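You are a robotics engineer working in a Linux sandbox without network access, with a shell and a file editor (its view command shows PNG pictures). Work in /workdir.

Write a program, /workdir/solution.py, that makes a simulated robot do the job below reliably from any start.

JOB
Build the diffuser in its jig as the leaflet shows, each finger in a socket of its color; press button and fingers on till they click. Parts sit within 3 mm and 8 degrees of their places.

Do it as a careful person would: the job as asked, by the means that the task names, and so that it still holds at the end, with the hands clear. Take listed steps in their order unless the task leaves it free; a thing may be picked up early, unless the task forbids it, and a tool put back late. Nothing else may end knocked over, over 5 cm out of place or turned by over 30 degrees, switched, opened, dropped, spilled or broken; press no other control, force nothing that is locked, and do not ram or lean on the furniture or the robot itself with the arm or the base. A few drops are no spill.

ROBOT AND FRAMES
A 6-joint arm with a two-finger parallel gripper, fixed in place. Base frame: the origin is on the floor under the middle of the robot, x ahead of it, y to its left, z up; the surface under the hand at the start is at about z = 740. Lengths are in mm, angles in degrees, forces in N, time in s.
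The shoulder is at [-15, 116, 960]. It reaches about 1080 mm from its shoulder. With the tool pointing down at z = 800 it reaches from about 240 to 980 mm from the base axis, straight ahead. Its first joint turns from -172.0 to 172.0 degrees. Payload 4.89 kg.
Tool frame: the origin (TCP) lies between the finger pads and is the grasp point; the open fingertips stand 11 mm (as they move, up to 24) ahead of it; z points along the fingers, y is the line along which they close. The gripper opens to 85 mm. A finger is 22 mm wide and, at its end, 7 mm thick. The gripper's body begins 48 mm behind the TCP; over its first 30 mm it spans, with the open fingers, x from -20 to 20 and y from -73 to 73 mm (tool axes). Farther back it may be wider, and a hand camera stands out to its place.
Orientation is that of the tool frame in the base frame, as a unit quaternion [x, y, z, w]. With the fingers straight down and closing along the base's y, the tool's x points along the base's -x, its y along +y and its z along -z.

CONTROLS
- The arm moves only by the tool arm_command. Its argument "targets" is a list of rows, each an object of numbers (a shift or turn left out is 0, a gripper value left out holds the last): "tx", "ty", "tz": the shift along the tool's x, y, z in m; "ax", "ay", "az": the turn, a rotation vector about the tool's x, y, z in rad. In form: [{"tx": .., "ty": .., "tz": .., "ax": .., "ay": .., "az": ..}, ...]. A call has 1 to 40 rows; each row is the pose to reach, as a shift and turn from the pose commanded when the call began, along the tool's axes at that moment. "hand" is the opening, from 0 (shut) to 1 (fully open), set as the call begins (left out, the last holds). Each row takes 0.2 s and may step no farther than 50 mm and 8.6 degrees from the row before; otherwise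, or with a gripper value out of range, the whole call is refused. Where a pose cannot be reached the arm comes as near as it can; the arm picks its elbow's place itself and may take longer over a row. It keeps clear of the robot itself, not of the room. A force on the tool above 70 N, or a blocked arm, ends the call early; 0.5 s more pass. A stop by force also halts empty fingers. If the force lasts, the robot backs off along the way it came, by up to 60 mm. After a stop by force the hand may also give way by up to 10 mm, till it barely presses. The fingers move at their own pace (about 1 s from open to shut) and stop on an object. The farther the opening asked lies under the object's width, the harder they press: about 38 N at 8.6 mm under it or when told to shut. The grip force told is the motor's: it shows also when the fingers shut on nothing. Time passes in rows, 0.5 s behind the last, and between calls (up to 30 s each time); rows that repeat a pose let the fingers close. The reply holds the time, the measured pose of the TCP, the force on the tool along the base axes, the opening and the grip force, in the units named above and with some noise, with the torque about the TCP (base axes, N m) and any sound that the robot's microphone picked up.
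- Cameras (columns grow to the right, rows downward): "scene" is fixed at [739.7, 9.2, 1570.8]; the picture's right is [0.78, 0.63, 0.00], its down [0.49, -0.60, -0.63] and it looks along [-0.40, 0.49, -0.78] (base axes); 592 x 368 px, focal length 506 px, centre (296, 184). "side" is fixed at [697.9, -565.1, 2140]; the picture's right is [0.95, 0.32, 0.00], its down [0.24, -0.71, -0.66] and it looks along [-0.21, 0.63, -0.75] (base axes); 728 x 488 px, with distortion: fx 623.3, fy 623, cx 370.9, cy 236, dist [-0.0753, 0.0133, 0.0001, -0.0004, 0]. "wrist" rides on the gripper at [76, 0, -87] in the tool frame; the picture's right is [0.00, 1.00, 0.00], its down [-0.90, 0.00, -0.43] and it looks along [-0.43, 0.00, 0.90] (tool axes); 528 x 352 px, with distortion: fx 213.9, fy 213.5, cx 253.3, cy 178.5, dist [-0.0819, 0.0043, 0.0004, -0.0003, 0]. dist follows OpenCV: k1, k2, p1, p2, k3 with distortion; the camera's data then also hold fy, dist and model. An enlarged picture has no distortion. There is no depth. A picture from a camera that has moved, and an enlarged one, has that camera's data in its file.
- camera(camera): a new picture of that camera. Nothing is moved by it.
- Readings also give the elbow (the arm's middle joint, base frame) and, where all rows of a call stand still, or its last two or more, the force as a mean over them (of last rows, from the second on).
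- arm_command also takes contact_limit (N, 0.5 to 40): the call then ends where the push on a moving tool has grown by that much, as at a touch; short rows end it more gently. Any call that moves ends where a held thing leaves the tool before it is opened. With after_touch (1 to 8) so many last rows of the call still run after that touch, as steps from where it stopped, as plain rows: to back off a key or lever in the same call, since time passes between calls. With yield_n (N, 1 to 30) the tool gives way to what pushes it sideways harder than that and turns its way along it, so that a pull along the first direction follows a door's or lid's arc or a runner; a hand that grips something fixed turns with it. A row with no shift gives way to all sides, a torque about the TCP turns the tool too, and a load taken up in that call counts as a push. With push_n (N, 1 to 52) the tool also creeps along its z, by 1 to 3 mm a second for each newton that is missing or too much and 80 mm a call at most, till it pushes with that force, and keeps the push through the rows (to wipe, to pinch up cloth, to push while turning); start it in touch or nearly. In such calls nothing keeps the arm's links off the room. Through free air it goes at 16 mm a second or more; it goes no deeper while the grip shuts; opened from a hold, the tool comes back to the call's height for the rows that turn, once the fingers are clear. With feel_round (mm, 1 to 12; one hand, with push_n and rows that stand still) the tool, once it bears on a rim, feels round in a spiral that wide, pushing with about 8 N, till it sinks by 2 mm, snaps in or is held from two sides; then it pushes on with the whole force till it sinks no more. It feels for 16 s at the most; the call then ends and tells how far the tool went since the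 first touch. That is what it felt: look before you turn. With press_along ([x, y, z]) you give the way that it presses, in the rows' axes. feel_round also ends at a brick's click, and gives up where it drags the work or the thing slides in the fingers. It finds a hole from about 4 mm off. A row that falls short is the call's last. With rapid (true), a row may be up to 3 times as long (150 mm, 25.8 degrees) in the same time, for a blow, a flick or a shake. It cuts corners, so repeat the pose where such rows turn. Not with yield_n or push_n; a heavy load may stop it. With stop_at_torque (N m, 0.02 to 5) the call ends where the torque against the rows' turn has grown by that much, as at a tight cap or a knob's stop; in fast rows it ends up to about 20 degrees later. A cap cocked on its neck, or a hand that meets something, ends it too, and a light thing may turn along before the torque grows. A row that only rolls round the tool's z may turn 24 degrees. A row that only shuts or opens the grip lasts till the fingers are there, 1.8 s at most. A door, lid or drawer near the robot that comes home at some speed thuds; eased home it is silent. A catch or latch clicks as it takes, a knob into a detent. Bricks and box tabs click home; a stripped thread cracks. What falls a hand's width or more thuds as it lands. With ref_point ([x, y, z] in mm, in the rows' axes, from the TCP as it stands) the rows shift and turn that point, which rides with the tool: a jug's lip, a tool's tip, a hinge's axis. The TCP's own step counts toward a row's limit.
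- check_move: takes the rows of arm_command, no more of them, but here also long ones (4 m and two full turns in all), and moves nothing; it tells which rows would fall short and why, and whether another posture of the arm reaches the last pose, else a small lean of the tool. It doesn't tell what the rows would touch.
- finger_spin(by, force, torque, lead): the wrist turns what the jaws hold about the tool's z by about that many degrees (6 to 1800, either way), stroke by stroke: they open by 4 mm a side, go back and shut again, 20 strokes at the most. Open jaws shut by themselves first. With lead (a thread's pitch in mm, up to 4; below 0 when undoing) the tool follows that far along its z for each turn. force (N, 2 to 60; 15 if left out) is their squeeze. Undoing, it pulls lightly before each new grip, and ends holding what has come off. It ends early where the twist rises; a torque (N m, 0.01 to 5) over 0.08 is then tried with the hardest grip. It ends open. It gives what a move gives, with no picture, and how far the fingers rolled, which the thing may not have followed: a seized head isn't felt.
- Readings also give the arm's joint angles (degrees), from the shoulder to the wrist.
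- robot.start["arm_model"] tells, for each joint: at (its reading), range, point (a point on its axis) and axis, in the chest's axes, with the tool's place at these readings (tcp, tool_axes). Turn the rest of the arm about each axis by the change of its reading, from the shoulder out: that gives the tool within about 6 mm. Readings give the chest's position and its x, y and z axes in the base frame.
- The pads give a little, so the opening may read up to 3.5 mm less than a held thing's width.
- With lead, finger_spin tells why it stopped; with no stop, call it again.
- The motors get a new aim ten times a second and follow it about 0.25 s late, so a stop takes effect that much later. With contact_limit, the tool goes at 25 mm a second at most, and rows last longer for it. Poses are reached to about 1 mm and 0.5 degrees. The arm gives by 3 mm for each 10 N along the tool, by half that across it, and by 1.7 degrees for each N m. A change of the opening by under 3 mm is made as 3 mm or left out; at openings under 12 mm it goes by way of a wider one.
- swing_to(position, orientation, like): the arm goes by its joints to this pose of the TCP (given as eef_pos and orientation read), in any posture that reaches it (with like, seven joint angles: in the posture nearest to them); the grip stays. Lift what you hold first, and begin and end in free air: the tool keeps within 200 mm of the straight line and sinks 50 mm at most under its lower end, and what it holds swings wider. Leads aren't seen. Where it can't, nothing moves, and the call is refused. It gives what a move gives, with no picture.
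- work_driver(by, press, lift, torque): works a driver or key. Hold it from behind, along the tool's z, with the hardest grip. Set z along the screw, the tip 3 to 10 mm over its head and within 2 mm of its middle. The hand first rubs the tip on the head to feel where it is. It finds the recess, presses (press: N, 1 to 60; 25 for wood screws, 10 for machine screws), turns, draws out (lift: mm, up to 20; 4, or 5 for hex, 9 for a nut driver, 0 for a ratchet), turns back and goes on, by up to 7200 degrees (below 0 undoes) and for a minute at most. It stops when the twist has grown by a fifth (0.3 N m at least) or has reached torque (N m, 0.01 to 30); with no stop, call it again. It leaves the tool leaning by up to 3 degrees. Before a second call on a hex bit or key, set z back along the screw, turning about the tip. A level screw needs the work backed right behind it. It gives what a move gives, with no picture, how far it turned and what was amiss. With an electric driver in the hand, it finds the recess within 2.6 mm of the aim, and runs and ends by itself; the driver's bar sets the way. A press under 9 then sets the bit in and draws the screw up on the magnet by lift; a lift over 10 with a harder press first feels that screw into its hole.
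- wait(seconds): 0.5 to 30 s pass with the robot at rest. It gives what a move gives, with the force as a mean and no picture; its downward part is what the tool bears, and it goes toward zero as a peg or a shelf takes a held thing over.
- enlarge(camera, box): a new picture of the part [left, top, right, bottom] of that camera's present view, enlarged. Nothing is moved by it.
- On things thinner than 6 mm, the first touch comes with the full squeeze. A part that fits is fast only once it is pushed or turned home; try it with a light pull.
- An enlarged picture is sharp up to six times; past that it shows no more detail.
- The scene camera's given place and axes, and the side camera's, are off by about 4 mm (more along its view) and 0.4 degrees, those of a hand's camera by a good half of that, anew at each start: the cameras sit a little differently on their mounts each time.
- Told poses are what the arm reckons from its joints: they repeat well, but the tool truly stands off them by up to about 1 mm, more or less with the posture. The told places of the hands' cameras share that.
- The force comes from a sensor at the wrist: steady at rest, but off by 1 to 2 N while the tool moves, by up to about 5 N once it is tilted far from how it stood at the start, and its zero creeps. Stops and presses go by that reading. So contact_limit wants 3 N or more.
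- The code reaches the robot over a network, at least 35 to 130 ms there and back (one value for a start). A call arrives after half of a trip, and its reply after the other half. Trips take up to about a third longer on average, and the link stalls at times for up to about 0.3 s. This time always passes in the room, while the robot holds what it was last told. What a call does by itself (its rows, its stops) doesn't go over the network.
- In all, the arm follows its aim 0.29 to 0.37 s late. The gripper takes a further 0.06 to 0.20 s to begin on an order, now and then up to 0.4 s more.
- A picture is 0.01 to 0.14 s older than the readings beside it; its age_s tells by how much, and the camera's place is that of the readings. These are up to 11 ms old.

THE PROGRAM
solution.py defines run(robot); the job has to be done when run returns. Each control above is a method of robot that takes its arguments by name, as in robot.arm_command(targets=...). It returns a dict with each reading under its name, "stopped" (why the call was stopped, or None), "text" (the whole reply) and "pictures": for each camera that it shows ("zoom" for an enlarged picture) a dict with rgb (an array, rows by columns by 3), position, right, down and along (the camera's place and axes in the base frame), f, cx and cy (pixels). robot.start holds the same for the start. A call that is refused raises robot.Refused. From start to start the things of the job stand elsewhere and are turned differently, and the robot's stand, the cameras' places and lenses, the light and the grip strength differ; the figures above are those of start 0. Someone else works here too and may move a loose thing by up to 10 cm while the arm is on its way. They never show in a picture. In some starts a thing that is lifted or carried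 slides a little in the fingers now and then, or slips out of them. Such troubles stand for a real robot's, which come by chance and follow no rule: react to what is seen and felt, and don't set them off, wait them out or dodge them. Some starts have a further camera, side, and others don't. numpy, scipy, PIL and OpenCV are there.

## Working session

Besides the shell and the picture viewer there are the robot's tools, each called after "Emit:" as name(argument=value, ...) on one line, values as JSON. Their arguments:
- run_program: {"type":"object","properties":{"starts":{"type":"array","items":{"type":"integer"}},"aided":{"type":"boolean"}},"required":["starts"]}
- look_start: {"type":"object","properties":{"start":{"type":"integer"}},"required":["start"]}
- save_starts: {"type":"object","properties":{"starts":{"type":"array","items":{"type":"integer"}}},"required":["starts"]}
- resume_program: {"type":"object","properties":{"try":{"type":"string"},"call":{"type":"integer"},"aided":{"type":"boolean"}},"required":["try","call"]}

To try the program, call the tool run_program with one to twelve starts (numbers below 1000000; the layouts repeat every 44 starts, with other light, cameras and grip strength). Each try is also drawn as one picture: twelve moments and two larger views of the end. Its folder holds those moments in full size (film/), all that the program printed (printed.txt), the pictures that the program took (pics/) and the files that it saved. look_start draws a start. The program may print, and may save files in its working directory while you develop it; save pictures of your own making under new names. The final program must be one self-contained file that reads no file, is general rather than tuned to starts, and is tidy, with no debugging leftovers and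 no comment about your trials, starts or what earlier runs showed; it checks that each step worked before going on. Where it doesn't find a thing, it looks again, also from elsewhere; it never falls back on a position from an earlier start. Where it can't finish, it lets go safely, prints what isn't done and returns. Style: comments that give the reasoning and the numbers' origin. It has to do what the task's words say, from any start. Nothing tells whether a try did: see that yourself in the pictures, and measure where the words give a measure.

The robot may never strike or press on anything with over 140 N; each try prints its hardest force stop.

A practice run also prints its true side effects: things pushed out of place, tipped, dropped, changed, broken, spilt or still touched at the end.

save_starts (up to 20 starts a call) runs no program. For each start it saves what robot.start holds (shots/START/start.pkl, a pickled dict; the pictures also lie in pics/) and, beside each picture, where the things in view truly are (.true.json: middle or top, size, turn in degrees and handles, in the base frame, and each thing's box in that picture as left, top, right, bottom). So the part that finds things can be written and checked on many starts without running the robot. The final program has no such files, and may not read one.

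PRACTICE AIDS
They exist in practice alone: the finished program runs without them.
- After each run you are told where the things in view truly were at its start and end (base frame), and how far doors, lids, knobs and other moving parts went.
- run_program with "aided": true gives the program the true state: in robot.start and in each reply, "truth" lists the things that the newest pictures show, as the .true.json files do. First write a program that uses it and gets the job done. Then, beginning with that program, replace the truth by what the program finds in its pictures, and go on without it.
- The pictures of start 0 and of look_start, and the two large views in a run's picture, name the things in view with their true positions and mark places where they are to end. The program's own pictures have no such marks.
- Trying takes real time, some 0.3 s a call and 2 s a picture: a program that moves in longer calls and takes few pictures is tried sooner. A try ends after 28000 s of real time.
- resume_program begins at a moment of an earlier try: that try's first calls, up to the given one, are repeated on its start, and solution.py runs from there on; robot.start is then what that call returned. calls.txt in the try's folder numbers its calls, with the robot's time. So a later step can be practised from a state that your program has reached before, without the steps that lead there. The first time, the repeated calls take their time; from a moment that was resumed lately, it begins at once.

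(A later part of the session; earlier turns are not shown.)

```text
truly, at the end (base frame, mm): air baffle middle [457.0, 555.0, 809.0], turned -136.0 degrees; face plate middle [456.0, 555.0, 830.0], turned -44.0 degrees; center button middle [457.0, 555.0, 850.0], turned 155.0 degrees; long finger middle [429.0, 526.0, 842.0], turned 59.0 degrees; long finger middle [495.0, 545.0, 842.0], turned -53.0 degrees; long finger middle [446.0, 593.0, 842.0], turned 79.0 degrees; short finger middle [467.0, 516.0, 836.0], turned 54.0 degrees; short finger middle [484.0, 583.0, 836.0], turned 109.0 degrees; short finger middle [418.0, 565.0, 836.0], turned 19.0 degrees; diffuser bowl middle [457.0, 555.0, 796.0], turned -45.0 degrees; red gift box lid flap middle [450.0, 222.0, 741.0], turned to -0.0 degrees (shut 90.0, open 0.0); lamp lens middle [179.0, 652.0, 753.0], turned -45.0 degrees; medium roller middle [229.0, 703.0, 771.0], turned -45.0 degrees; red gift box lid middle [510.0, 162.0, 741.0], turned to -0.0 degrees (shut 90.0, open 0.0); red gift box right lid wing middle [584.0, 240.0, 741.0], turned to 0.0 degrees (shut 90.0, open 0.0); red gift box left lid wing middle [432.0, 87.0, 741.0], turned to 0.0 degrees (shut 90.0, open 0.0)
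truly, parts that move: red gift box right lid wing turns from 90 (shut) to 0 (open) degrees: 0 at the start, 0 to 0 on the way, 0 at the end; red gift box lid flap turns from 90 (shut) to 0 (open) degrees: -0 at the start, -0 to -0 on the way, -0 at the end; red gift box right back ear turns from 90 (shut) to 0 (open) degrees: 0 at the start, 0 to 0 on the way, 0 at the end; red gift box lid turns from 90 (shut) to 0 (open) degrees: -0 at the start, -0 to -0 on the way, -0 at the end; red gift box back wall turns from 90 (shut) to 0 (open) degrees: -0 at the start, -0 to -0 on the way, -0 at the end; red gift box left lid wing turns from 90 (shut) to 0 (open) degrees: 0 at the start, 0 to 0 on the way, 0 at the end
air baffle fitted
face plate fitted
centre button fitted
long finger fitted
trying again: the long finger is no longer where it was
long finger fitted
long finger fitted
short finger fitted
short finger fitted
short finger fitted

start 3059: the program ran to its end; ended at 717 s after 410 calls; force stops 0; side effects: none; picture: runs/058_start3059/film.png
truly, at the start (base frame, mm): air baffle middle [301.0, 592.0, 752.0], turned -141.0 degrees; face plate middle [367.0, 820.0, 751.0], turned -54.0 degrees; center button middle [486.0, 848.0, 749.0], turned -81.0 degrees; long finger middle [272.0, 664.0, 747.0], turned 63.0 degrees; long finger middle [639.0, 712.0, 747.0], turned -45.0 degrees; long finger middle [381.0, 562.0, 747.0], turned -1.0 degrees; short finger middle [312.0, 486.0, 747.0], turned -97.0 degrees; short finger middle [466.0, 584.0, 747.0], turned 178.0 degrees; short finger middle [318.0, 659.0, 747.0], turned 45.0 degrees; red gift box lid flap middle [450.0, 363.0, 741.0], turned to -0.0 degrees (shut 90.0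, open 0.0); red gift box right lid wing middle [584.0, 382.0, 741.0], turned to 0.0 degrees (shut 90.0, open 0.0); red gift box lid middle [510.0, 303.0, 741.0], turned to -0.0 degrees (shut 90.0, open 0.0); diffuser bowl middle [456.0, 696.0, 796.0], turned -45.0 degrees; red gift box left lid wing middle [432.0, 229.0, 741.0], turned to 0.0 degrees (shut 90.0, open 0.0); red gift box back wall middle [574.0, 239.0, 741.0], turned to -0.0 degrees (shut 90.0, open 0.0); folding brush middle [695.0, 412.0, 750.0], turned -42.0 degrees
truly, at the end (base frame, mm): air baffle middle [456.0, 697.0, 809.0], turned -147.0 degrees; face plate middle [456.0, 696.0, 830.0], turned -43.0 degrees; center button middle [457.0, 697.0, 850.0], turned 82.0 degrees; long finger middle [445.0, 735.0, 842.0], turned 128.0 degrees; long finger middle [495.0, 687.0, 842.0], turned 29.0 degrees; long finger middle [429.0, 667.0, 842.0], turned 176.0 degrees; short finger middle [468.0, 658.0, 836.0], turned 135.0 degrees; short finger middle [417.0, 705.0, 836.0], turned -41.0 degrees; short finger middle [484.0, 725.0, 836.0], turned 93.0 degrees; diffuser bowl middle [457.0, 697.0, 796.0], turned -43.0 degrees; red gift box lid flap middle [450.0, 363.0, 741.0], turned to -0.0 degrees (shut 90.0, open 0.0); lamp lens middle [179.0, 793.0, 753.0], turned -45.0 degrees; medium roller middle [229.0, 844.0, 771.0], turned -45.0 degrees; red gift box lid middle [510.0, 303.0, 741.0], turned to -0.0 degrees (shut 90.0, open 0.0); red gift box right lid wing middle [584.0, 382.0, 741.0], turned to 0.0 degrees (shut 90.0, open 0.0); red gift box left lid wing middle [432.0, 229.0, 741.0], turned to 0.0 degrees (shut 90.0, open 0.0)
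truly, parts that move: red gift box lid flap turns from 90 (shut) to 0 (open) degrees: -0 at the start, -0 to -0 on the way, -0 at the end; red gift box right lid wing turns from 90 (shut) to 0 (open) degrees: 0 at the start, 0 to 0 on the way, 0 at the end; red gift box lid turns from 90 (shut) to 0 (open) degrees: -0 at the start, -0 to -0 on the way, -0 at the end; red gift box left lid wing turns from 90 (shut) to 0 (open) degrees: 0 at the start, 0 to 0 on the way, 0 at the end; red gift box back wall turns from 90 (shut) to 0 (open) degrees: -0 at the start, -0 to -0 on the way, -0 at the end; red gift box right back ear turns from 90 (shut) to 0 (open) degrees: 0 at the start, 0 to 0 on the way, 0 at the end
air baffle fitted
face plate fitted
centre button fitted
long finger fitted
long finger fitted
long finger fitted
short finger fitted
short finger fitted
short finger fitted

start 3060: the program ran to its end; ended at 591 s after 378 calls; force stops 0; side effects: none; picture: runs/058_start3060/film.png
truly, at the start (base frame, mm): air baffle middle [94.0, 578.0, 752.0], turned 147.0 degrees; face plate middle [281.0, 727.0, 751.0], turned -136.0 degrees; center button middle [249.0, 555.0, 749.0], turned -172.0 degrees; long finger middle [539.0, 463.0, 747.0], turned -161.0 degrees; long finger middle [150.0, 473.0, 747.0], turned -178.0 degrees; long finger middle [181.0, 591.0, 747.0], turned 178.0 degrees; short finger middle [189.0, 513.0, 747.0], turned 129.0 degrees; short finger middle [331.0, 395.0, 747.0], turned 101.0 degrees; short finger middle [517.0, 420.0, 747.0], turned 95.0 degrees; small roller middle [-15.0, 775.0, 771.0], turned -45.0 degrees; lamp lens middle [72.0, 687.0, 753.0], turned -45.0 degrees; heat dial middle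 [29.0, 731.0, 748.0], turned -5.0 degrees
truly, at the end (base frame, mm): air baffle middle [349.0, 591.0, 809.0], turned 123.0 degrees; face plate middle [349.0, 590.0, 830.0], turned -166.0 degrees; center button middle [350.0, 590.0, 850.0], turned -167.0 degrees; long finger middle [320.0, 563.0, 842.0], turned -57.0 degrees; long finger middle [387.0, 579.0, 842.0], turned -42.0 degrees; long finger middle [340.0, 629.0, 842.0], turned 71.0 degrees; short finger middle [378.0, 618.0, 836.0], turned -57.0 degrees; short finger middle [311.0, 601.0, 836.0], turned -47.0 degrees; short finger middle [358.0, 551.0, 836.0], turned 157.0 degrees; diffuser bowl middle [350.0, 590.0, 796.0], turned -47.0 degrees; red gift box lid flap middle [344.0, 257.0, 741.0], turned to -0.0 degrees (shut 90.0, open 0.0); lamp lens middle [72.0, 687.0, 753.0], turned -45.0 degrees; medium roller middle [123.0, 738.0, 771.0], turned -45.0 degrees; red gift box lid middle [404.0, 197.0, 741.0], turned to -0.0 degrees (shut 90.0, open 0.0); red gift box right lid wing middle [478.0, 276.0, 741.0], turned to 0.0 degrees (shut 90.0, open 0.0); red gift box left lid wing middle [326.0, 123.0, 741.0], turned to 0.0 degrees (shut 90.0, open 0.0)
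truly, parts that move: red gift box right lid wing turns from 90 (shut) to 0 (open) degrees: 0 at the start, 0 to 0 on the way, 0 at the end; red gift box lid flap turns from 90 (shut) to 0 (open) degrees: -0 at the start, -0 to -0 on the way, -0 at the end; red gift box right back ear turns from 90 (shut) to 0 (open) degrees: 0 at the start, 0 to 0 on the way, 0 at the end; red gift box lid turns from 90 (shut) to 0 (open) degrees: -0 at the start, -0 to -0 on the way, -0 at the end; red gift box back wall turns from 90 (shut) to 0 (open) degrees: -0 at the start, -0 to -0 on the way, -0 at the end; red gift box left lid wing turns from 90 (shut) to 0 (open) degrees: 0 at the start, 0 to 0 on the way, 0 at the end; red gift box right side turns from 90 (shut) to 0 (open) degrees: -0 at the start, -0 to -0 on the way, -0 at the end
air baffle fitted
face plate fitted
centre button fitted
long finger fitted
long finger fitted
long finger fitted
short finger fitted
short finger fitted
short finger fitted

start 3061: the program ran to its end; ended at 712 s after 412 calls; force stops 0; side effects: none; picture: runs/058_start3061/film.png
truly, at the start (base frame, mm): air baffle middle [324.0, 600.0, 752.0], turned 118.0 degrees; face plate middle [350.0, 744.0, 751.0], turned -56.0 degrees; center button middle [413.0, 540.0, 749.0], turned 56.0 degrees; long finger middle [203.0, 614.0, 747.0], turned -124.0 degrees; long finger middle [320.0, 486.0, 747.0], turned -65.0 degrees; long finger middle [565.0, 439.0, 747.0], turned 77.0 degrees; short finger middle [387.0, 362.0, 747.0], turned 47.0 degrees; short finger middle [259.0, 475.0, 747.0], turned 139.0 degrees; short finger middle [537.0, 418.0, 747.0], turned 26.0 degrees; red gift box lid middle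 [510.0, 232.0, 741.0], turned to -0.0 degrees (shut 90.0, open 0.0); red gift box back wall middle [574.0, 169.0, 741.0], turned to -0.0 degrees (shut 90.0, open 0.0); red gift box left lid wing middle [432.0, 158.0, 741.0], turned to 0.0 degrees (shut 90.0, open 0.0); red gift box lid flap middle [450.0, 293.0, 741.0], turned to -0.0 degrees (shut 90.0, open 0.0); red gift box right lid wing middle [584.0, 311.0, 741.0], turned to 0.0 degrees (shut 90.0, open 0.0); red gift box left back ear middle [491.0, 82.0, 741.0], turned to 0.0 degrees (shut 90.0, open 0.0); red gift box right back ear middle [661.0, 252.0, 741.0], turned to 0.0 degrees (shut 90.0, open 0.0)
truly, at the end (base frame, mm): air baffle middle [456.0, 626.0, 809.0], turned 111.0 degrees; face plate middle [456.0, 626.0, 830.0], turned -46.0 degrees; center button middle [456.0, 626.0, 850.0], turned 42.0 degrees; long finger middle [428.0, 598.0, 842.0], turned 157.0 degrees; long finger middle [495.0, 615.0, 842.0], turned -14.0 degrees; long finger middle [446.0, 664.0, 842.0], turned -152.0 degrees; short finger middle [485.0, 654.0, 836.0], turned 69.0 degrees; short finger middle [466.0, 587.0, 836.0], turned 54.0 degrees; short finger middle [418.0, 637.0, 836.0], turned 145.0 degrees; diffuser bowl middle [456.0, 626.0, 796.0], turned -44.0 degrees; red gift box lid flap middle [450.0, 293.0, 741.0], turned to -0.0 degrees (shut 90.0, open 0.0); lamp lens middle [179.0, 722.0, 753.0], turned -45.0 degrees; medium roller middle [229.0, 773.0, 771.0], turned -45.0 degrees; red gift box lid middle [510.0, 232.0, 741.0], turned to -0.0 degrees (shut 90.0, open 0.0); red gift box right lid wing middle [584.0, 311.0, 741.0], turned to 0.0 degrees (shut 90.0, open 0.0); red gift box left lid wing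 middle [432.0, 158.0, 741.0], turned to 0.0 degrees (shut 90.0, open 0.0)
truly, parts that move: red gift box lid turns from 90 (shut) to 0 (open) degrees: -0 at the start, -0 to -0 on the way, -0 at the end; red gift box back wall turns from 90 (shut) to 0 (open) degrees: -0 at the start, -0 to -0 on the way, -0 at the end; red gift box left lid wing turns from 90 (shut) to 0 (open) degrees: 0 at the start, 0 to 0 on the way, 0 at the end; red gift box lid flap turns from 90 (shut) to 0 (open) degrees: -0 at the start, -0 to -0 on the way, -0 at the end; red gift box right lid wing turns from 90 (shut) to 0 (open) degrees: 0 at the start, 0 to 0 on the way, 0 at the end; red gift box left back ear turns from 90 (shut) to 0 (open) degrees: 0 at the start, 0 to 0 on the way, 0 at the end; red gift box right back ear turns from 90 (shut) to 0 (open) degrees: 0 at the start, 0 to 0 on the way, 0 at the end
air baffle fitted
face plate fitted
centre button fitted
long finger fitted
long finger fitted
long finger fitted
short finger fitted
short finger fitted
short finger fitted

start 3062: the program ran to its end; ended at 699 s after 401 calls; force stops 0; side effects: none; picture: runs/058_start3062/film.png
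truly, at the start (base frame, mm): air baffle middle [231.0, 556.0, 752.0], turned -140.0 degrees; face plate middle [350.0, 727.0, 751.0], turned -45.0 degrees; center button middle [337.0, 406.0, 749.0], turned -16.0 degrees; long finger middle [639.0, 421.0, 747.0], turned -156.0 degrees; long finger middle [394.0, 428.0, 747.0], turned -104.0 degrees; long finger middle [548.0, 419.0, 747.0], turned -97.0 degrees; short finger middle [559.0, 565.0, 747.0], turned 151.0 degrees; short finger middle [248.0, 676.0, 747.0], turned 66.0 degrees; short finger middle [334.0, 345.0, 747.0], turned -13.0 degrees; diffuser bowl middle [421.0, 590.0, 796.0], turned -45.0 degrees; red gift box lid flap middle [414.0, 257.0, 741.0], turned to -0.0 degrees (shut 90.0, open 0.0); red gift box right lid wing middle [549.0, 276.0, 741.0], turned to 0.0 degrees (shut 90.0, open 0.0); red gift box lid middle [475.0, 197.0, 741.0], turned to -0.0 degrees (shut 90.0, open 0.0); folding brush middle [660.0, 306.0, 750.0], turned -42.0 degrees; red gift box right back ear middle [625.0, 216.0, 741.0], turned to 0.0 degrees (shut 90.0, open 0.0); red gift box left lid wing middle [396.0, 123.0, 741.0], turned to 0.0 degrees (shut 90.0, open 0.0)
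truly, at the end (base frame, mm): air baffle middle [421.0, 591.0, 809.0], turned -152.0 degrees; face plate middle [421.0, 590.0, 830.0], turned -46.0 degrees; center button middle [421.0, 590.0, 850.0], turned -11.0 degrees; long finger middle [460.0, 579.0, 842.0], turned 37.0 degrees; long finger middle [412.0, 629.0, 842.0], turned -157.0 degrees; long finger middle [393.0, 562.0, 842.0], turned 56.0 degrees; short finger middle [383.0, 601.0, 836.0], turned -52.0 degrees; short finger middle [450.0, 618.0, 836.0], turned 73.0 degrees; short finger middle [431.0, 551.0, 836.0], turned -126.0 degrees; diffuser bowl middle [421.0, 590.0, 796.0], turned -44.0 degrees; red gift box lid flap middle [414.0, 257.0, 741.0], turned to -0.0 degrees (shut 90.0, open 0.0); lamp lens middle [143.0, 687.0, 753.0], turned -45.0 degrees; medium roller middle [194.0, 738.0, 771.0], turned -45.0 degrees; red gift box lid middle [475.0, 197.0, 741.0], turned to -0.0 degrees (shut 90.0, open 0.0); red gift box right lid wing middle [549.0, 276.0, 741.0], turned to 0.0 degrees (shut 90.0, open 0.0); red gift box left lid wing middle [396.0, 123.0, 741.0], turned to 0.0 degrees (shut 90.0, open 0.0)
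truly, parts that move: red gift box lid flap turns from 90 (shut) to 0 (open) degrees: -0 at the start, -0 to -0 on the way, -0 at the end; red gift box right lid wing turns from 90 (shut) to 0 (open) degrees: 0 at the start, 0 to 0 on the way, 0 at the end; red gift box lid turns from 90 (shut) to 0 (open) degrees: -0 at the start, -0 to -0 on the way, -0 at the end; red gift box right back ear turns from 90 (shut) to 0 (open) degrees: 0 at the start, 0 to 0 on the way, 0 at the end; red gift box left lid wing turns from 90 (shut) to 0 (open) degrees: 0 at the start, 0 to 0 on the way, 0 at the end; red gift box back wall turns from 90 (shut) to 0 (open) degrees: -0 at the start, -0 to -0 on the way, -0 at the end; red gift box right side turns from 90 (shut) to 0 (open) degrees: -0 at the start, -0 to -0 on the way, -0 at the end
air baffle fitted
face plate fitted
centre button fitted
long finger fitted
long finger fitted
long finger fitted
short finger fitted
short finger fitted
short finger fitted

start 3063: the program ran to its end; ended at 591 s after 364 calls; force stops 0; side effects: none; picture: runs/058_start3063/film.png
truly, at the start (base frame, mm): air baffle middle [340.0, 573.0, 752.0], turned 73.0 degrees; face plate middle [431.0, 819.0, 751.0], turned -49.0 degrees; center button middle [604.0, 454.0, 749.0], turned -166.0 degrees; long finger middle [312.0, 760.0, 747.0], turned -125.0 degrees; long finger middle [752.0, 569.0, 747.0], turned -142.0 degrees; long finger middle [515.0, 493.0, 747.0], turned -35.0 degrees; short finger middle [463.0, 530.0, 747.0], turned 85.0 degrees; short finger middle [453.0, 468.0, 747.0], turned 76.0 degrees; short finger middle [372.0, 656.0, 747.0], turned 60.0 degrees; red gift box lid flap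 middle [520.0, 363.0, 741.0], turned to -0.0 degrees (shut 90.0, open 0.0)
truly, at the end (base frame, mm): air baffle middle [527.0, 696.0, 809.0], turned 72.0 degrees; face plate middle [527.0, 696.0, 830.0], turned -44.0 degrees; center button middle [527.0, 696.0, 850.0], turned -104.0 degrees; long finger middle [499.0, 668.0, 842.0], turned 157.0 degrees; long finger middle [516.0, 735.0, 842.0], turned 31.0 degrees; long finger middle [566.0, 687.0, 842.0], turned 86.0 degrees; short finger middle [488.0, 706.0, 836.0], turned -60.0 degrees; short finger middle [538.0, 658.0, 836.0], turned -48.0 degrees; short finger middle [555.0, 725.0, 836.0], turned 129.0 degrees; diffuser bowl middle [527.0, 696.0, 796.0], turned -44.0 degrees; red gift box lid flap middle [520.0, 363.0, 741.0], turned to -0.0 degrees (shut 90.0, open 0.0); lamp lens middle [249.0, 793.0, 753.0], turned -45.0 degrees; medium roller middle [300.0, 844.0, 771.0], turned -45.0 degrees; red gift box lid middle [581.0, 303.0, 741.0], turned to -0.0 degrees (shut 90.0, open 0.0); red gift box right lid wing middle [655.0, 382.0, 741.0], turned to 0.0 degrees (shut 90.0, open 0.0); red gift box left lid wing middle [502.0, 229.0, 741.0], turned to 0.0 degrees (shut 90.0, open 0.0)
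truly, parts that move: red gift box lid flap turns from 90 (shut) to 0 (open) degrees: -0 at the start, -0 to -0 on the way, -0 at the end; red gift box right lid wing turns from 90 (shut) to 0 (open) degrees: 0 at the start, 0 to 0 on the way, 0 at the end; red gift box lid turns from 90 (shut) to 0 (open) degrees: -0 at the start, -0 to -0 on the way, -0 at the end; red gift box right back ear turns from 90 (shut) to 0 (open) degrees: 0 at the start, 0 to 0 on the way, 0 at the end; red gift box back wall turns from 90 (shut) to 0 (open) degrees: -0 at the start, -0 to -0 on the way, -0 at the end; red gift box left lid wing turns from 90 (shut) to 0 (open) degrees: 0 at the start, 0 to 0 on the way, 0 at the end; red gift box right side turns from 90 (shut) to 0 (open) degrees: -0 at the start, -0 to -0 on the way, -0 at the end
air baffle fitted
trying again: the face plate slipped out of the hand
face plate fitted
centre button fitted
trying again: the long finger slipped out of the hand
long finger fitted
long finger fitted
long finger fitted
short finger fitted
short finger fitted
short finger fitted

start 3064: the program ran to its end; ended at 620 s after 361 calls; force stops 0; side effects: none; picture: runs/058_start3064/film.png
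truly, at the start (base frame, mm): air baffle middle [187.0, 488.0, 752.0], turned -153.0 degrees; face plate middle [253.0, 719.0, 751.0], turned -55.0 degrees; center button middle [282.0, 464.0, 749.0], turned -118.0 degrees; long finger middle [216.0, 608.0, 747.0], turned 119.0 degrees; long finger middle [501.0, 400.0, 747.0], turned -46.0 degrees; long finger middle [541.0, 445.0, 747.0], turned -133.0 degrees; short finger middle [449.0, 555.0, 747.0], turned -176.0 degrees; short finger middle [132.0, 518.0, 747.0], turned -108.0 degrees; short finger middle [378.0, 701.0, 747.0], turned -162.0 degrees; red gift box middle [535.0, 66.0, 741.0], turned 45.0 degrees; red gift box back wall middle [468.0, 133.0, 741.0], turned to -0.0 degrees (shut 90.0, open 0.0); red gift box right side middle [620.0, 151.0, 741.0], turned to -0.0 degrees (shut 90.0, open 0.0); red gift box right back ear middle [554.0, 216.0, 741.0], turned to 0.0 degrees (shut 90.0, open 0.0); red gift box lid middle [404.0, 197.0, 741.0], turned to -0.0 degrees (shut 90.0, open 0.0); red gift box front wall middle [602.0, -1.0, 741.0], turned to -0.0 degrees (shut 90.0, open 0.0); red gift box right lid wing middle [478.0, 276.0, 741.0], turned to 0.0 degrees (shut 90.0, open 0.0)
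truly, at the end (base frame, mm): air baffle middle [350.0, 591.0, 809.0], turned -164.0 degrees; face plate middle [351.0, 590.0, 830.0], turned -45.0 degrees; center button middle [351.0, 591.0, 850.0], turned -106.0 degrees; long finger middle [341.0, 629.0, 842.0], turned 71.0 degrees; long finger middle [323.0, 562.0, 842.0], turned 60.0 degrees; long finger middle [390.0, 580.0, 842.0], turned -15.0 degrees; short finger middle [312.0, 601.0, 836.0], turned -43.0 degrees; short finger middle [361.0, 551.0, 836.0], turned 136.0 degrees; short finger middle [379.0, 618.0, 836.0], turned 33.0 degrees; diffuser bowl middle [351.0, 591.0, 796.0], turned -44.0 degrees; red gift box lid flap middle [344.0, 257.0, 741.0], turned to -0.0 degrees (shut 90.0, open 0.0); lamp lens middle [72.0, 687.0, 753.0], turned -45.0 degrees; medium roller middle [123.0, 738.0, 771.0], turned -45.0 degrees; red gift box lid middle [404.0, 197.0, 741.0], turned to -0.0 degrees (shut 90.0, open 0.0); red gift box right lid wing middle [478.0, 276.0, 741.0], turned to 0.0 degrees (shut 90.0, open 0.0); red gift box left lid wing middle [326.0, 123.0, 741.0], turned to 0.0 degrees (shut 90.0, open 0.0)
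truly, parts that move: red gift box back wall turns from 90 (shut) to 0 (open) degrees: -0 at the start, -0 to -0 on the way, -0 at the end; red gift box right side turns from 90 (shut) to 0 (open) degrees: -0 at the start, -0 to -0 on the way, -0 at the end; red gift box right back ear turns from 90 (shut) to 0 (open) degrees: 0 at the start, 0 to 0 on the way, 0 at the end; red gift box lid turns from 90 (shut) to 0 (open) degrees: -0 at the start, -0 to -0 on the way, -0 at the end; red gift box front wall turns from 90 (shut) to 0 (open) degrees: -0 at the start, -0 to -0 on the way, -0 at the end; red gift box right lid wing turns from 90 (shut) to 0 (open) degrees: 0 at the start, 0 to 0 on the way, 0 at the end; red gift box lid flap turns from 90 (shut) to 0 (open) degrees: -0 at the start, -0 to -0 on the way, -0 at the end; red gift box left lid wing turns from 90 (shut) to 0 (open) degrees: 0 at the start, 0 to 0 on the way, 0 at the end
air baffle fitted
face plate fitted
centre button fitted
long finger fitted
long finger fitted
long finger fitted
short finger fitted
short finger fitted
short finger fitted

start 3074: the program ran to its end; ended at 615 s after 361 calls; force stops 0; side effects: none; picture: runs/058_start3074/film.png
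truly, at the start (base frame, mm): air baffle middle [559.0, -230.0, 752.0], turned -31.0 degrees; face plate middle [824.0, -31.0, 751.0], turned -93.0 degrees; center button middle [606.0, -151.0, 749.0], turned -167.0 degrees; long finger middle [671.0, -414.0, 747.0], turned 25.0 degrees; long finger middle [726.0, -414.0, 747.0], turned 4.0 degrees; long finger middle [661.0, -113.0, 747.0], turned 115.0 degrees; short finger middle [859.0, -159.0, 747.0], turned 103.0 degrees; short finger middle [635.0, -361.0, 747.0], turned -107.0 degrees; short finger middle [820.0, -372.0, 747.0], turned 170.0 degrees; lamp lens middle [637.0, 85.0, 753.0], turned -90.0 degrees; small roller middle [637.0, 209.0, 771.0], turned -90.0 degrees; heat dial middle [637.0, 147.0, 748.0], turned -50.0 degrees; medium roller middle [709.0, 85.0, 771.0], turned -90.0 degrees; small roller middle [709.0, 147.0, 771.0], turned -90.0 degrees; medium roller middle [709.0, 209.0, 771.0], turned -90.0 degrees
truly, at the end (base frame, mm): air baffle middle [765.0, -180.0, 809.0], turned -20.0 degrees; face plate middle [765.0, -180.0, 830.0], turned -89.0 degrees; center button middle [765.0, -180.0, 850.0], turned -165.0 degrees; long finger middle [785.0, -145.0, 842.0], turned 121.0 degrees; long finger middle [725.0, -180.0, 842.0], turned -61.0 degrees; long finger middle [785.0, -214.0, 842.0], turned -96.0 degrees; short finger middle [805.0, -179.0, 836.0], turned -27.0 degrees; short finger middle [745.0, -145.0, 836.0], turned -168.0 degrees; short finger middle [745.0, -215.0, 836.0], turned 103.0 degrees; diffuser bowl middle [765.0, -180.0, 796.0], turned -89.0 degrees; red gift box lid flap middle [525.0, -411.0, 741.0], turned to -0.0 degrees (shut 90.0, open 0.0); lamp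 lens middle [637.0, 85.0, 753.0], turned -90.0 degrees; medium roller middle [709.0, 85.0, 771.0], turned -90.0 degrees; red gift box lid middle [525.0, -496.0, 741.0], turned to -0.0 degrees (shut 90.0, open 0.0); red gift box right lid wing middle [633.0, -493.0, 741.0], turned to 0.0 degrees (shut 90.0, open 0.0); heat dial middle [637.0, 147.0, 748.0], turned -50.0 degrees
truly, parts that move: red gift box right lid wing turns from 90 (shut) to 0 (open) degrees: 0 at the start, 0 to 0 on the way, 0 at the end; red gift box lid flap turns from 90 (shut) to 0 (open) degrees: -0 at the start, -0 to -0 on the way, -0 at the end; red gift box right back ear turns from 90 (shut) to 0 (open) degrees: 0 at the start, 0 to 0 on the way, 0 at the end; red gift box lid turns from 90 (shut) to 0 (open) degrees: -0 at the start, -0 to -0 on the way, -0 at the end; red gift box back wall turns from 90 (shut) to 0 (open) degrees: -0 at the start, -0 to -0 on the way, -0 at the end; red gift box left lid wing turns from 90 (shut) to 0 (open) degrees: 0 at the start, 0 to 0 on the way, 0 at the end; red gift box right side turns from 90 (shut) to 0 (open) degrees: -0 at the start, -0 to -0 on the way, -0 at the end
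air baffle fitted
face plate fitted
centre button fitted
long finger fitted
long finger fitted
long finger fitted
short finger fitted
short finger fitted
short finger fitted

start 3078: the program ran to its end; ended at 570 s after 357 calls; force stops 0; side effects: none; picture: runs/058_start3078/film.png
truly, at the start (base frame, mm): air baffle middle [311.0, 620.0, 752.0], turned 146.0 degrees; face plate middle [370.0, 766.0, 751.0], turned -41.0 degrees; center button middle [305.0, 449.0, 749.0], turned 180.0 degrees; long finger middle [347.0, 381.0, 747.0], turned -144.0 degrees; long finger middle [405.0, 488.0, 747.0], turned -85.0 degrees; long finger middle [309.0, 528.0, 747.0], turned -121.0 degrees; short finger middle [623.0, 488.0, 747.0], turned -173.0 degrees; short finger middle [463.0, 370.0, 747.0], turned 134.0 degrees; short finger middle [615.0, 552.0, 747.0], turned -103.0 degrees; diffuser bowl middle [456.0, 626.0, 796.0], turned -45.0 degrees; red gift box lid flap middle [450.0, 293.0, 741.0], turned to -0.0 degrees (shut 90.0, open 0.0); red gift box right lid wing middle [584.0, 311.0, 741.0], turned to 0.0 degrees (shut 90.0, open 0.0); red gift box lid middle [510.0, 232.0, 741.0], turned to -0.0 degrees (shut 90.0, open 0.0); folding brush middle [695.0, 342.0, 750.0], turned -42.0 degrees; red gift box left lid wing middle [432.0, 158.0, 741.0], turned to 0.0 degrees (shut 90.0, open 0.0)
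truly, at the end (base frame, mm): air baffle middle [456.0, 626.0, 809.0], turned 135.0 degrees; face plate middle [456.0, 626.0, 830.0], turned -45.0 degrees; center button middle [457.0, 626.0, 850.0], turned 177.0 degrees; long finger middle [428.0, 597.0, 842.0], turned 97.0 degrees; long finger middle [446.0, 664.0, 842.0], turned 86.0 degrees; long finger middle [495.0, 615.0, 842.0], turned 18.0 degrees; short finger middle [418.0, 636.0, 836.0], turned -33.0 degrees; short finger middle [484.0, 654.0, 836.0], turned -37.0 degrees; short finger middle [467.0, 587.0, 836.0], turned 151.0 degrees; diffuser bowl middle [457.0, 626.0, 796.0], turned -45.0 degrees; red gift box lid flap middle [450.0, 293.0, 741.0], turned to -0.0 degrees (shut 90.0, open 0.0); lamp lens middle [179.0, 722.0, 753.0], turned -45.0 degrees; medium roller middle [229.0, 773.0, 771.0], turned -45.0 degrees; red gift box lid middle [510.0, 232.0, 741.0], turned to -0.0 degrees (shut 90.0, open 0.0); red gift box right lid wing middle [584.0, 311.0, 741.0], turned to 0.0 degrees (shut 90.0, open 0.0); red gift box left lid wing middle [432.0, 158.0, 741.0], turned to 0.0 degrees (shut 90.0, open 0.0)
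truly, parts that move: red gift box lid flap turns from 90 (shut) to 0 (open) degrees: -0 at the start, -0 to -0 on the way, -0 at the end; red gift box right lid wing turns from 90 (shut) to 0 (open) degrees: 0 at the start, 0 to 0 on the way, 0 at the end; red gift box lid turns from 90 (shut) to 0 (open) degrees: -0 at the start, -0 to -0 on the way, -0 at the end; red gift box left lid wing turns from 90 (shut) to 0 (open) degrees: 0 at the start, 0 to 0 on the way, 0 at the end; red gift box right back ear turns from 90 (shut) to 0 (open) degrees: 0 at the start, 0 to 0 on the way, 0 at the end; red gift box back wall turns from 90 (shut) to 0 (open) degrees: -0 at the start, -0 to -0 on the way, -0 at the end; red gift box left back ear turns from 90 (shut) to 0 (open) degrees: 0 at the start, 0 to 0 on the way, 0 at the end; red gift box right side turns from 90 (shut) to 0 (open) degrees: -0 at the start, -0 to -0 on the way, -0 at the end
air baffle fitted
face plate fitted
centre button fitted
long finger fitted
long finger fitted
long finger fitted
short finger fitted
short finger fitted
short finger fitted
```

View /workdir/runs/058_start3063/film.png

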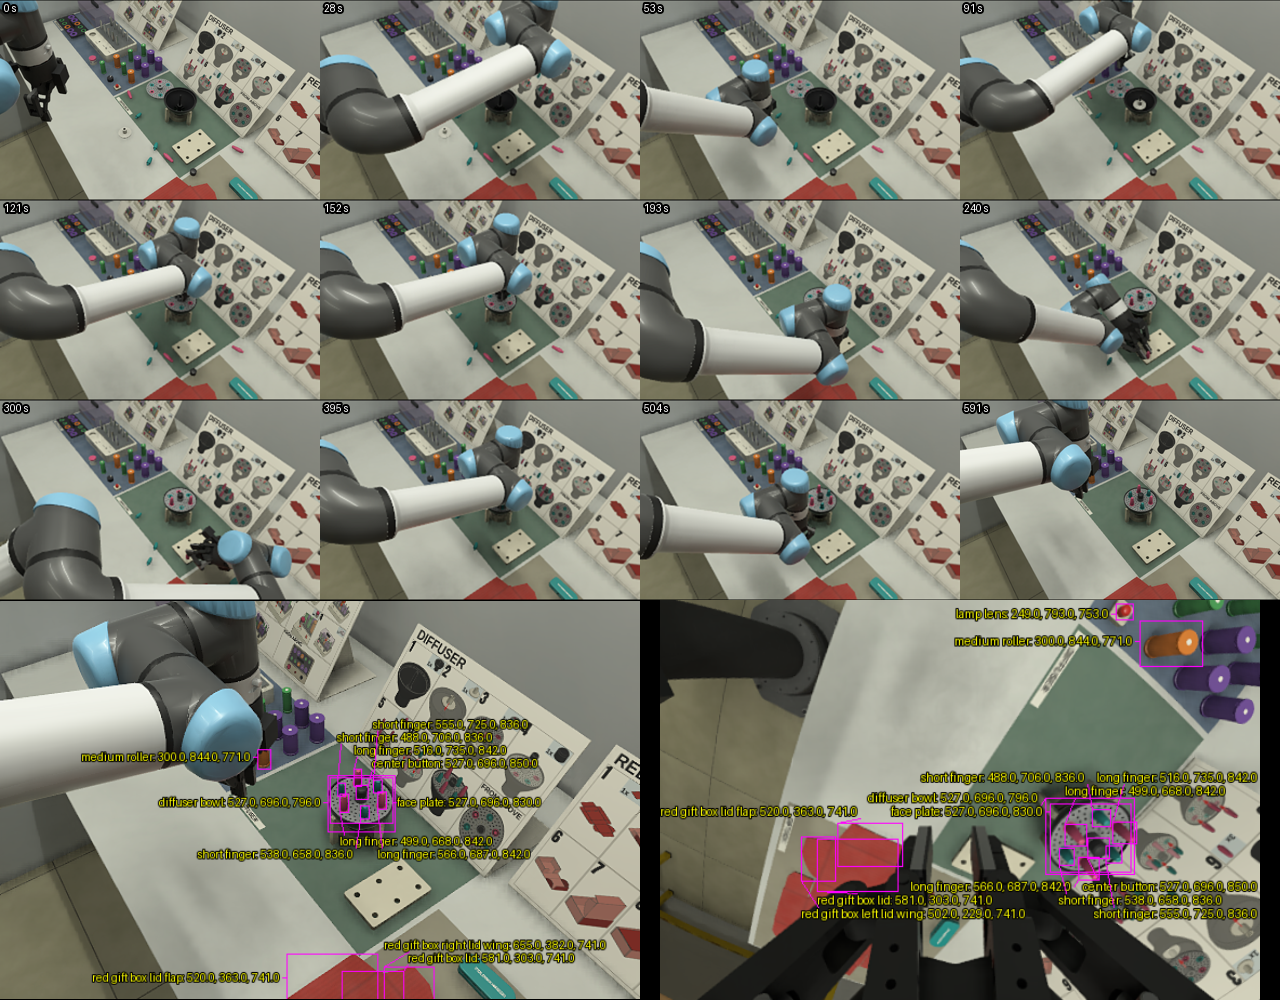

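```bash
cd /workdir; ls runs/058_start3063/film; tail -3 runs/058_start3063/calls.txt; cat dev/src/50_planner.py
```

```text
00_0s.png
01_28s.png
02_53s.png
03_91s.png
04_121s.png
05_152s.png
06_193s.png
07_240s.png
08_300s.png
09_395s.png
10_504s.png
11_591s.png
362 588.3 s arm_command
363 588.3 s enlarge
364 591.1 s arm_command


# ------------------------------------------------------------ planning poses

WRIST_RADIUS = 68.0
# Room that is ample, that will just do, and that is kept while travelling fast.
AMPLE, SCANT, TRAVEL = 7.0, 2.5, 14.0
# A TCP this high over the bench takes any part over the built diffuser.
CRUISE = 180.0
HOVER = 14.0        # free height under pads or part before a careful descent
RELEASE = 7.0       # the pads give by up to 3.5 mm, so this much more frees a part
# The lean for taking a lying finger; the other 50 degrees are swung out at the rack.
# More would bring the camera down on the bench.
UPEND = -40.0
STEEPEST = 62.0     # the other way, the housing comes down to the bench from about here on
ROLL = 15.0         # how far a finger can be rolled under a pad of 22 mm and stay well under it


@dataclass(eq=False)
class Grip:
    """A tool pose at a part, the opening to come with, and the widths it may close to."""
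    pose: Pose
    opening: float
    widths: list
    shifting: bool = False      # good only for laying the part elsewhere
    swing: float = 0.0          # how much more the hand leans when it lays the part there
    tight: bool = False         # with hardly any room
    hover: Pose = None          # where the hand comes from and goes back to
    stroke: np.ndarray = None   # for no grip, but a touch from above: the way the hand then goes


def off_floor(pads):
    """The pads work 1 mm over a floor on purpose, so only what stands beside them counts."""
    return np.maximum(pads, [-np.inf, -np.inf, pads[:, 2].min() + AMPLE / 2])


class Planner:
    """Chooses poses and routes that are in reach and clear of everything known."""

    def __init__(self, linkage, bench):
        self.linkage, self.bench = linkage, bench
        self.tried = []         # grips that have failed since the last good one

    def pose(self, point, yaw, tilt=0.0):
        """With the yaw unwrapped into the last joint's range."""
        home = self.linkage.homeward(point)
        return Pose(np.array(point, float), home + wrap(yaw - home), tilt)

    # -- room

    def margin(self, pose, opening, load=None, ignore=None):
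        """The room round hand, wrist and load (in tool coordinates); -inf if out of reach."""
        wrist = self.linkage.wrist(pose)
        if wrist is None:
            return -np.inf
        pads, rest = (pose.place(points) for points in hand_points(round(opening)))
        carried = np.empty((0, 3)) if load is None else pose.place(solid_points(load))
        lowest = np.r_[rest[:, 2] + AMPLE / 2, carried[:, 2], wrist[:, 2] - WRIST_RADIUS].min()
        return min(self.bench.room(np.r_[rest, off_floor(pads), carried], ignore),
                   self.bench.room(wrist, ignore) - WRIST_RADIUS, lowest - self.bench.table)

    def raised(self, pose, z):
        """pose lifted to z. Reach shrinks with height, so it is drawn in where it has to be."""
        inward = level(self.linkage.base - pose.p, 0)
        for pull in range(0, 61, 6):
            lifted = pose.at(level(pose.p, max(pose.p[2], z)) + pull * inward / norm(inward))
            if self.linkage.wrist(lifted) is not None:
                break
        return lifted

    def way_up(self, pose, hover):
        yield pose
        yield from pose.line_to(hover, 15)
        yield from hover.line_to(self.raised(hover, self.bench.table + CRUISE), 20)

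    def way_margin(self, poses, opening, needed, load=None, ignore=None):
        """The least room at any of the poses; it ends early where that is under what is needed."""
        least = np.inf
        for pose in poses:
            least = min(least, self.margin(pose, opening, load, ignore))
            if least < needed:
                break
        return least

    def working_margin(self, pose, opening, needed, ignore=None):
        """The room at a pose and on the way up from it."""
        return self.way_margin(self.way_up(pose, pose.shifted(45 * UP)), opening, needed, ignore=ignore)

    @staticmethod
    def choose(options, margin_of, least=SCANT, ample=AMPLE):
        """The first option with ample room, else the roomiest that will do, else None."""
        best = None
        for option in options:
            margin = margin_of(option, least)
            if margin >= ample:
                return option
            if margin >= least:
                best, least = option, margin + 0.5
        return best

    def route(self, start, goal, opening, load=None):
        """Corners of the lowest clear way: up, across and down, else by way of easier reach."""
        def inward(pose):
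            """Nearer the robot, upright, and well off the last joint's stops."""
            spoke, home = level(pose.p - self.linkage.base, 0), self.linkage.homeward(pose.p)
            return Pose(pose.p - spoke * max(0.0, 1 - 700 / norm(spoke)), np.clip(pose.yaw, home - 140, home + 140))

        def can_lift(pose, lifted):     # every pose was chosen with room straight above it
            return norm((lifted.p - pose.p)[:2]) < 1 or self.way_margin(pose.line_to(lifted, 15), opening, 0, load) > 0

        for detour in (False, True):
            for height in self.bench.table + np.arange(60, 331, 30):
                first, last = self.raised(start, height), self.raised(goal, height)
                corners = [first] + [inward(first), inward(last)] * detour + [last]
                across = [pose for a, b in zip([first] + corners, corners) for pose in a.line_to(b, 20, 6)]
                if (self.way_margin(across[::-1], opening, TRAVEL, load) >= TRAVEL
                        and can_lift(start, first) and can_lift(goal, last)):
                    return corners + [goal]
        return None

    # -- looking

    def gaze(self, target, distance, yaw, tilt=0.0, aim=0.15):
        """The pose that has target before the camera; aim 0.15 is the middle of its free view."""
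        in_view = CAMERA_AT + distance * np.array([-aim, 0, 1]) / np.hypot(aim, 1)
        return self.pose(target - self.pose(target, yaw, tilt).R @ in_view, yaw, tilt)

    def lookout(self, target, distance, radius, opening, yaw, load=None, other_eye=None, facing=UP):
        """A pose to see a patch from as squarely as may be, past the jig, with little turning from yaw.

        For depth, the line of sight is kept 25 degrees or more from that of the other eye.
        """
        patch = target + lathe([(0, radius)])[::6]
        options = []
        for turned, tilt, farther in itertools.product(range(-165, 166, 15), range(-40, 31, 10), (0, 40)):
            pose = self.gaze(target, distance + farther, yaw + turned, tilt)
            eye = pose.place(CAMERA_AT)
            if other_eye is None or angle_between(eye - target, other_eye - target) > 25:
                options.append((300 * self.bench.hidden_share(eye, patch) + max(angle_between(eye - target, facing), 9)
                                + 0.3 * abs(tilt) + 0.1 * abs(pose.yaw - yaw) + 0.2 * farther, pose))
        return next((pose for _, pose in sorted(options, key=lambda option: option[0])
                     if self.margin(pose, opening, load) >= TRAVEL and self.working_margin(pose, opening, 0) > 0), None)

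    # -- gripping

    def hub_pose(self, part, yaw, tilt, depth=5.0):
        """The pads' middle line crosses the part's axis so many mm behind their tips."""
        (width, low), pose = HUB[part.kind], self.pose(part.p, yaw, tilt)
        slant = angle_between(-pose.R[:, 2], part.axis)
        height = low + depth * abs(np.cos(np.radians(slant))) + PAD_HALF * np.sin(np.radians(slant))
        return pose.at(part.place(height * UP) - (tip_lead(width) - depth) * pose.R[:, 2])

    def upright_grips(self, part):
        width, home = HUB[part.kind][0], self.linkage.homeward(part.p)
        for tilt, turned in itertools.product((0, -7, 7, -14, 14, -24, 24), sorted(range(-165, 166, 15), key=abs)):
            yield Grip(self.hub_pose(part, home + turned, tilt), width + 11, [width])

    def righting_grips(self, plate, spare, depth):
        """By the hub of a propped plate. The hand then swings it as far toward level as it can near the bench."""
        options, hub = [], HUB["plate"][0]
        for turned, tilt in itertools.product(range(0, 360, 15), range(-60, 61, 6)):
            pose = self.pose(plate.p, bearing(plate.axis) + turned, tilt)
            held = plate.seen_from(pose)
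            slant, askew = upright_tilt(held), abs(held.axis[1])
            laid_at = np.clip(slant, UPEND, STEEPEST)
            if askew < 0.15 and abs(slant) < 45:        # else the plate's face is in the way
                grip = Grip(self.hub_pose(plate, pose.yaw, tilt, depth), hub + spare, [hub], True, laid_at - tilt)
                options.append((abs(slant) + abs(slant - laid_at) / 2 + 100 * askew, grip))
        return [grip for _, grip in sorted(options, key=lambda option: option[0])]

    def overturning_grips(self, plate):
        """On a plate that stands on its hub: by the end of a socket, which sticks out by 4 mm.

        With the hand swung level, the plate hangs from there aslant, and settles on its underside.
        """
        for index, tilt in itertools.product(range(6), (-30, UPEND, -20)):
            end = plate.place(socket_offset(index))
            pose = self.floor_pose(end - 2 * UP, end[2] - 6, bearing(end - plate.p), tilt, 2 * SOCKET_RING)
            yield Grip(pose, 2 * SOCKET_RING + 8, [2 * SOCKET_RING], shifting=True, swing=90.0 - tilt)

    def floor_pose(self, point, floor, yaw, tilt, width=14):
        """Closed to width, the pads' low corner is 1 mm over the floor, and point in the middle of what they cover."""
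        sine, cosine = abs(np.sin(np.radians(tilt))), np.cos(np.radians(tilt))
        rise = point[2] - floor - 1
        inset = min(PAD_HALF, rise / max(2 * sine, 1e-6))
        on_pad = np.array([-np.sign(tilt) * (PAD_HALF - inset), 0, tip_lead(width) - (rise - inset * sine) / cosine])
        pose = self.pose(point, yaw, tilt)
        return pose.at(point - pose.R @ on_pad)

    def upending_grips(self, part):
        """Leaning over the top end, for a quarter turn. The pads' foremost corner ends 15 mm under their middle.

        That leaves 5 mm of a finger's peg free, and is about level with a button's underside.
        A button on its dome may be taken from any side, and comes to lie.
        """
        if part.kind in FINGERS:
            pose = self.floor_pose(part.place(13 * UP), floor_under(part), bearing(part.axis),
                                   UPEND - 0.4 * FINGER_DIP[part.kind])
            return [Grip(pose, opening, [14]) for opening in (25, 21)]
        floor, width = solid_points(part)[:, 2].min(), 2 * BUTTON_RADIUS
        around = self.linkage.homeward(part.p) + np.array(sorted(range(-165, 166, 15), key=abs))
        return [Grip(self.floor_pose(level(part.middle, floor + BUTTON_RADIUS) + 5 * heading(yaw), floor, yaw, UPEND),
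                     width + 11, [width], shifting=True, swing=90.0)
                for yaw in (around if abs(part.axis[2]) > 0.5 else [bearing(part.axis)])]

    def shifting_grips(self, part, askews, tilts, shifts):
        """On a finger or button in any pose. Taken askew it turns into line; at 90 degrees it is held by its ends."""
        points, (bottom, top, width) = solid_points(part), extents(part.kind)
        floors = [floor for floor in self.bench.table + np.array([0, RACK_TOP, FACE_HOME])
                  if 4 < part.middle[2] - floor < 25]
        ends, widths = part.place(np.outer((bottom, top), UP)), [width - 4, width, top - bottom]
        for askew, tilt, side, (shift, spare), floor in itertools.product(askews, tilts, (0, 180), shifts, floors):
            yaw = bearing(part.axis) + side + askew
            # The pads have to be over the part. A leaning one has only its corner that low.
            extent = np.ptp(ends @ heading(yaw)) / 2
            if abs(shift) <= (max(extent, PAD_HALF - 5) if abs(tilt) < 20 else 0 if askew else extent):
                low = level(part.middle, max(ends[:, 2].min() - 1, floor + 3.5))     # both ends need cover
                pose = self.floor_pose(low + shift * heading(yaw), floor, yaw, tilt, widths[1 + (abs(askew) > 80)])
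                yield Grip(pose, np.ptp(points @ heading(yaw + 90)) + spare, widths, shifting=True)

    def rolling_touches(self, finger, behind):
        """Shut fingertips on the thick end, so far behind its crest, to roll a finger into more room."""
        def room_after(way):
            return self.bench.room(solid_points(finger) + ROLL * way, finger)

        way = max((heading(bearing(finger.axis) + side) for side in (90, -90)), key=room_after)
        if room_after(way) > room_after(0) + ROLL / 4:
            crest = level(finger.place(6 * UP), self.bench.table + 2 * FINGER_RADIUS + tip_lead(0))
            for turned in (0, 180):     # the finger goes half as far as the hand
                yield Grip(self.pose(crest - behind * way, bearing(way) + turned), 0, [], shifting=True,
                           stroke=(ROLL + 2 * behind) * way)

    def approaches(self, grips, part):
        """Each grip from straight above; beside the bowl, which overhangs, also from aslant."""
        top = solid_points(part)[:, 2].max()
        for grip in grips:
            pose = grip.pose
            if any(norm(pose.p - old.p) < 4 and norm(pose.R - old.R).max() < 0.15 for old in self.tried):
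                continue
            rise = top + HOVER - (pose.p[2] - tip_drop(14, pose.tilt))
            yield replace(grip, hover=pose.shifted(rise * UP))
            if pose.tilt and norm((part.p - self.bench.bowl.p)[:2]) < 110:
                back = np.sign(pose.tilt) * np.tan(np.radians(max(abs(pose.tilt), 35))) * heading(pose.yaw)
                yield replace(grip, hover=pose.shifted(rise * (UP - back)))

    def grip_margin(self, part, grip, needed):
        """The hand's room, in and out. The part only has to come free; it may brush what it lay against."""
        margin = self.way_margin(self.way_up(grip.pose, grip.hover), grip.opening, needed, ignore=part)
        if margin < needed:
            return margin
        if grip.stroke is not None:
            return min(margin, self.working_margin(grip.pose.shifted(grip.stroke), 0, needed, part))
        if self.bench.room(off_floor(grip.pose.place(jaw_points(grip.opening, min(grip.widths)))), part) < 0:
            return -np.inf      # something else would come between the pads
        load = solid_points(part.seen_from(grip.pose))
        at_rest, *lifted = (self.bench.room(pose.place(load), part) for pose in self.way_up(grip.pose, grip.hover))
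        return margin if min(lifted) > min(at_rest, 0) - 2 else -np.inf

    def choose_grip(self, part):
        """The most useful grip that there is room for, or None. Each kind has its least room."""
        kinds = [(self.upright_grips(part), SCANT)] * bool(part.upright)
        if part.propped and part.lean > 170:
            kinds = [(self.overturning_grips(part), SCANT)]
        elif part.propped:
            kinds = [(self.righting_grips(part, 10, 5), SCANT), (self.righting_grips(part, 5, 2), -1.0)]
        lying_flat = part.kind in FINGERS and lies_flat(part)
        toppled = part.kind == "button" and not part.upright
        if part.kind in FINGERS or toppled:
            if lying_flat or toppled:
                kinds.append((self.upending_grips(part), 5.0))
            tilts, shifts = (0, -6, 6, -13, 13, -22, 22, -32, 32), ((0, 10), (0, 7), (6, 7), (-6, 7))
            kinds.append((self.shifting_grips(part, (0, 90, 18, -18, 35, -35), tilts, shifts), SCANT))
            if lying_flat and abs(floor_under(part) - self.bench.table) < 3:
                kinds += [(self.rolling_touches(part, behind), SCANT) for behind in (ROLL / 2, 0)]
            # In a tight corner: more lean and less to spare; then any angle; at last by one end only.
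            usual, odd = (0, 90, 15, -15, 30, -30), (83, -83, 45, -45, 60, -60, 72, -72)
            for askews, shifts in ((usual, (0, 6, -6, 12, -12)), (odd, (0, 6, -6, 12, -12)), (usual, (17, -17))):
                kinds.append((self.shifting_grips(part, askews, tilts + (-42, 42, 52), [(s, 5) for s in shifts]), 0.5))
        for grips, least in kinds:
            if grip := self.choose(self.approaches(grips, part), partial(self.grip_margin, part), least):
                return replace(grip, tight=least < SCANT)
        return None

    def first_to_move(self, part):
        """The part itself, unless it is hemmed in and a loose neighbour is easier to get at."""
        def hardship(thing):
            grip = self.choose_grip(thing)
            return grip is None, bool(grip and grip.tight)

        near = [other for other in self.bench.loose if other is not part and distance_to(other, part.middle) < 50]
        return min([part] + near, key=hardship) if near else part

    # -- placing

    def holding(self, held, point, yaw, tilt):
        """The pose that brings a held part's origin to point."""
        pose = self.pose(point, yaw, tilt)
        return pose.at(point - pose.R @ held.p)

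    def free_spots(self, part):
        """Open places on the bench before the jig, the most central first."""
        spots = [self.bench.station.place(np.array([x, y, 0.0])) for x in range(-160, 161, 40)
                 for y in range(-130, -331, -40)]
        need = 40 + SOLIDS[part.kind][0][3]
        return sorted((spot for spot in spots if self.bench.room(spot[None] + 5 * UP) > need),
                      key=lambda spot: norm(spot - self.bench.station.place(np.array([0, -210.0, 0]))))


def upright_tilt(held):
    """The hand's tilt at which a held part stands upright."""
    return float(np.degrees(np.arctan2(held.axis[0], -held.axis[2])))


def between_pads(held, width):
    """A part as the closing pads leave it: centred, and a finger in line with them."""
    bottom, top, across = extents(held.kind)
    if abs(held.axis[1]) > 0.5 and abs(width - (top - bottom)) < abs(width - across):     # held by its ends
        return held
    axis = held.axis * [1, 0, 1] / np.hypot(held.axis[0], held.axis[2])
    side = np.array([0.0, 1.0, 0.0])
    R = held.R if held.kind == "plate" else np.c_[np.cross(side, axis), side, axis]
    return Thing(held.kind, held.middle * [1, 0, 1] - MIDDLE[held.kind] * R[:, 2], R)
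```

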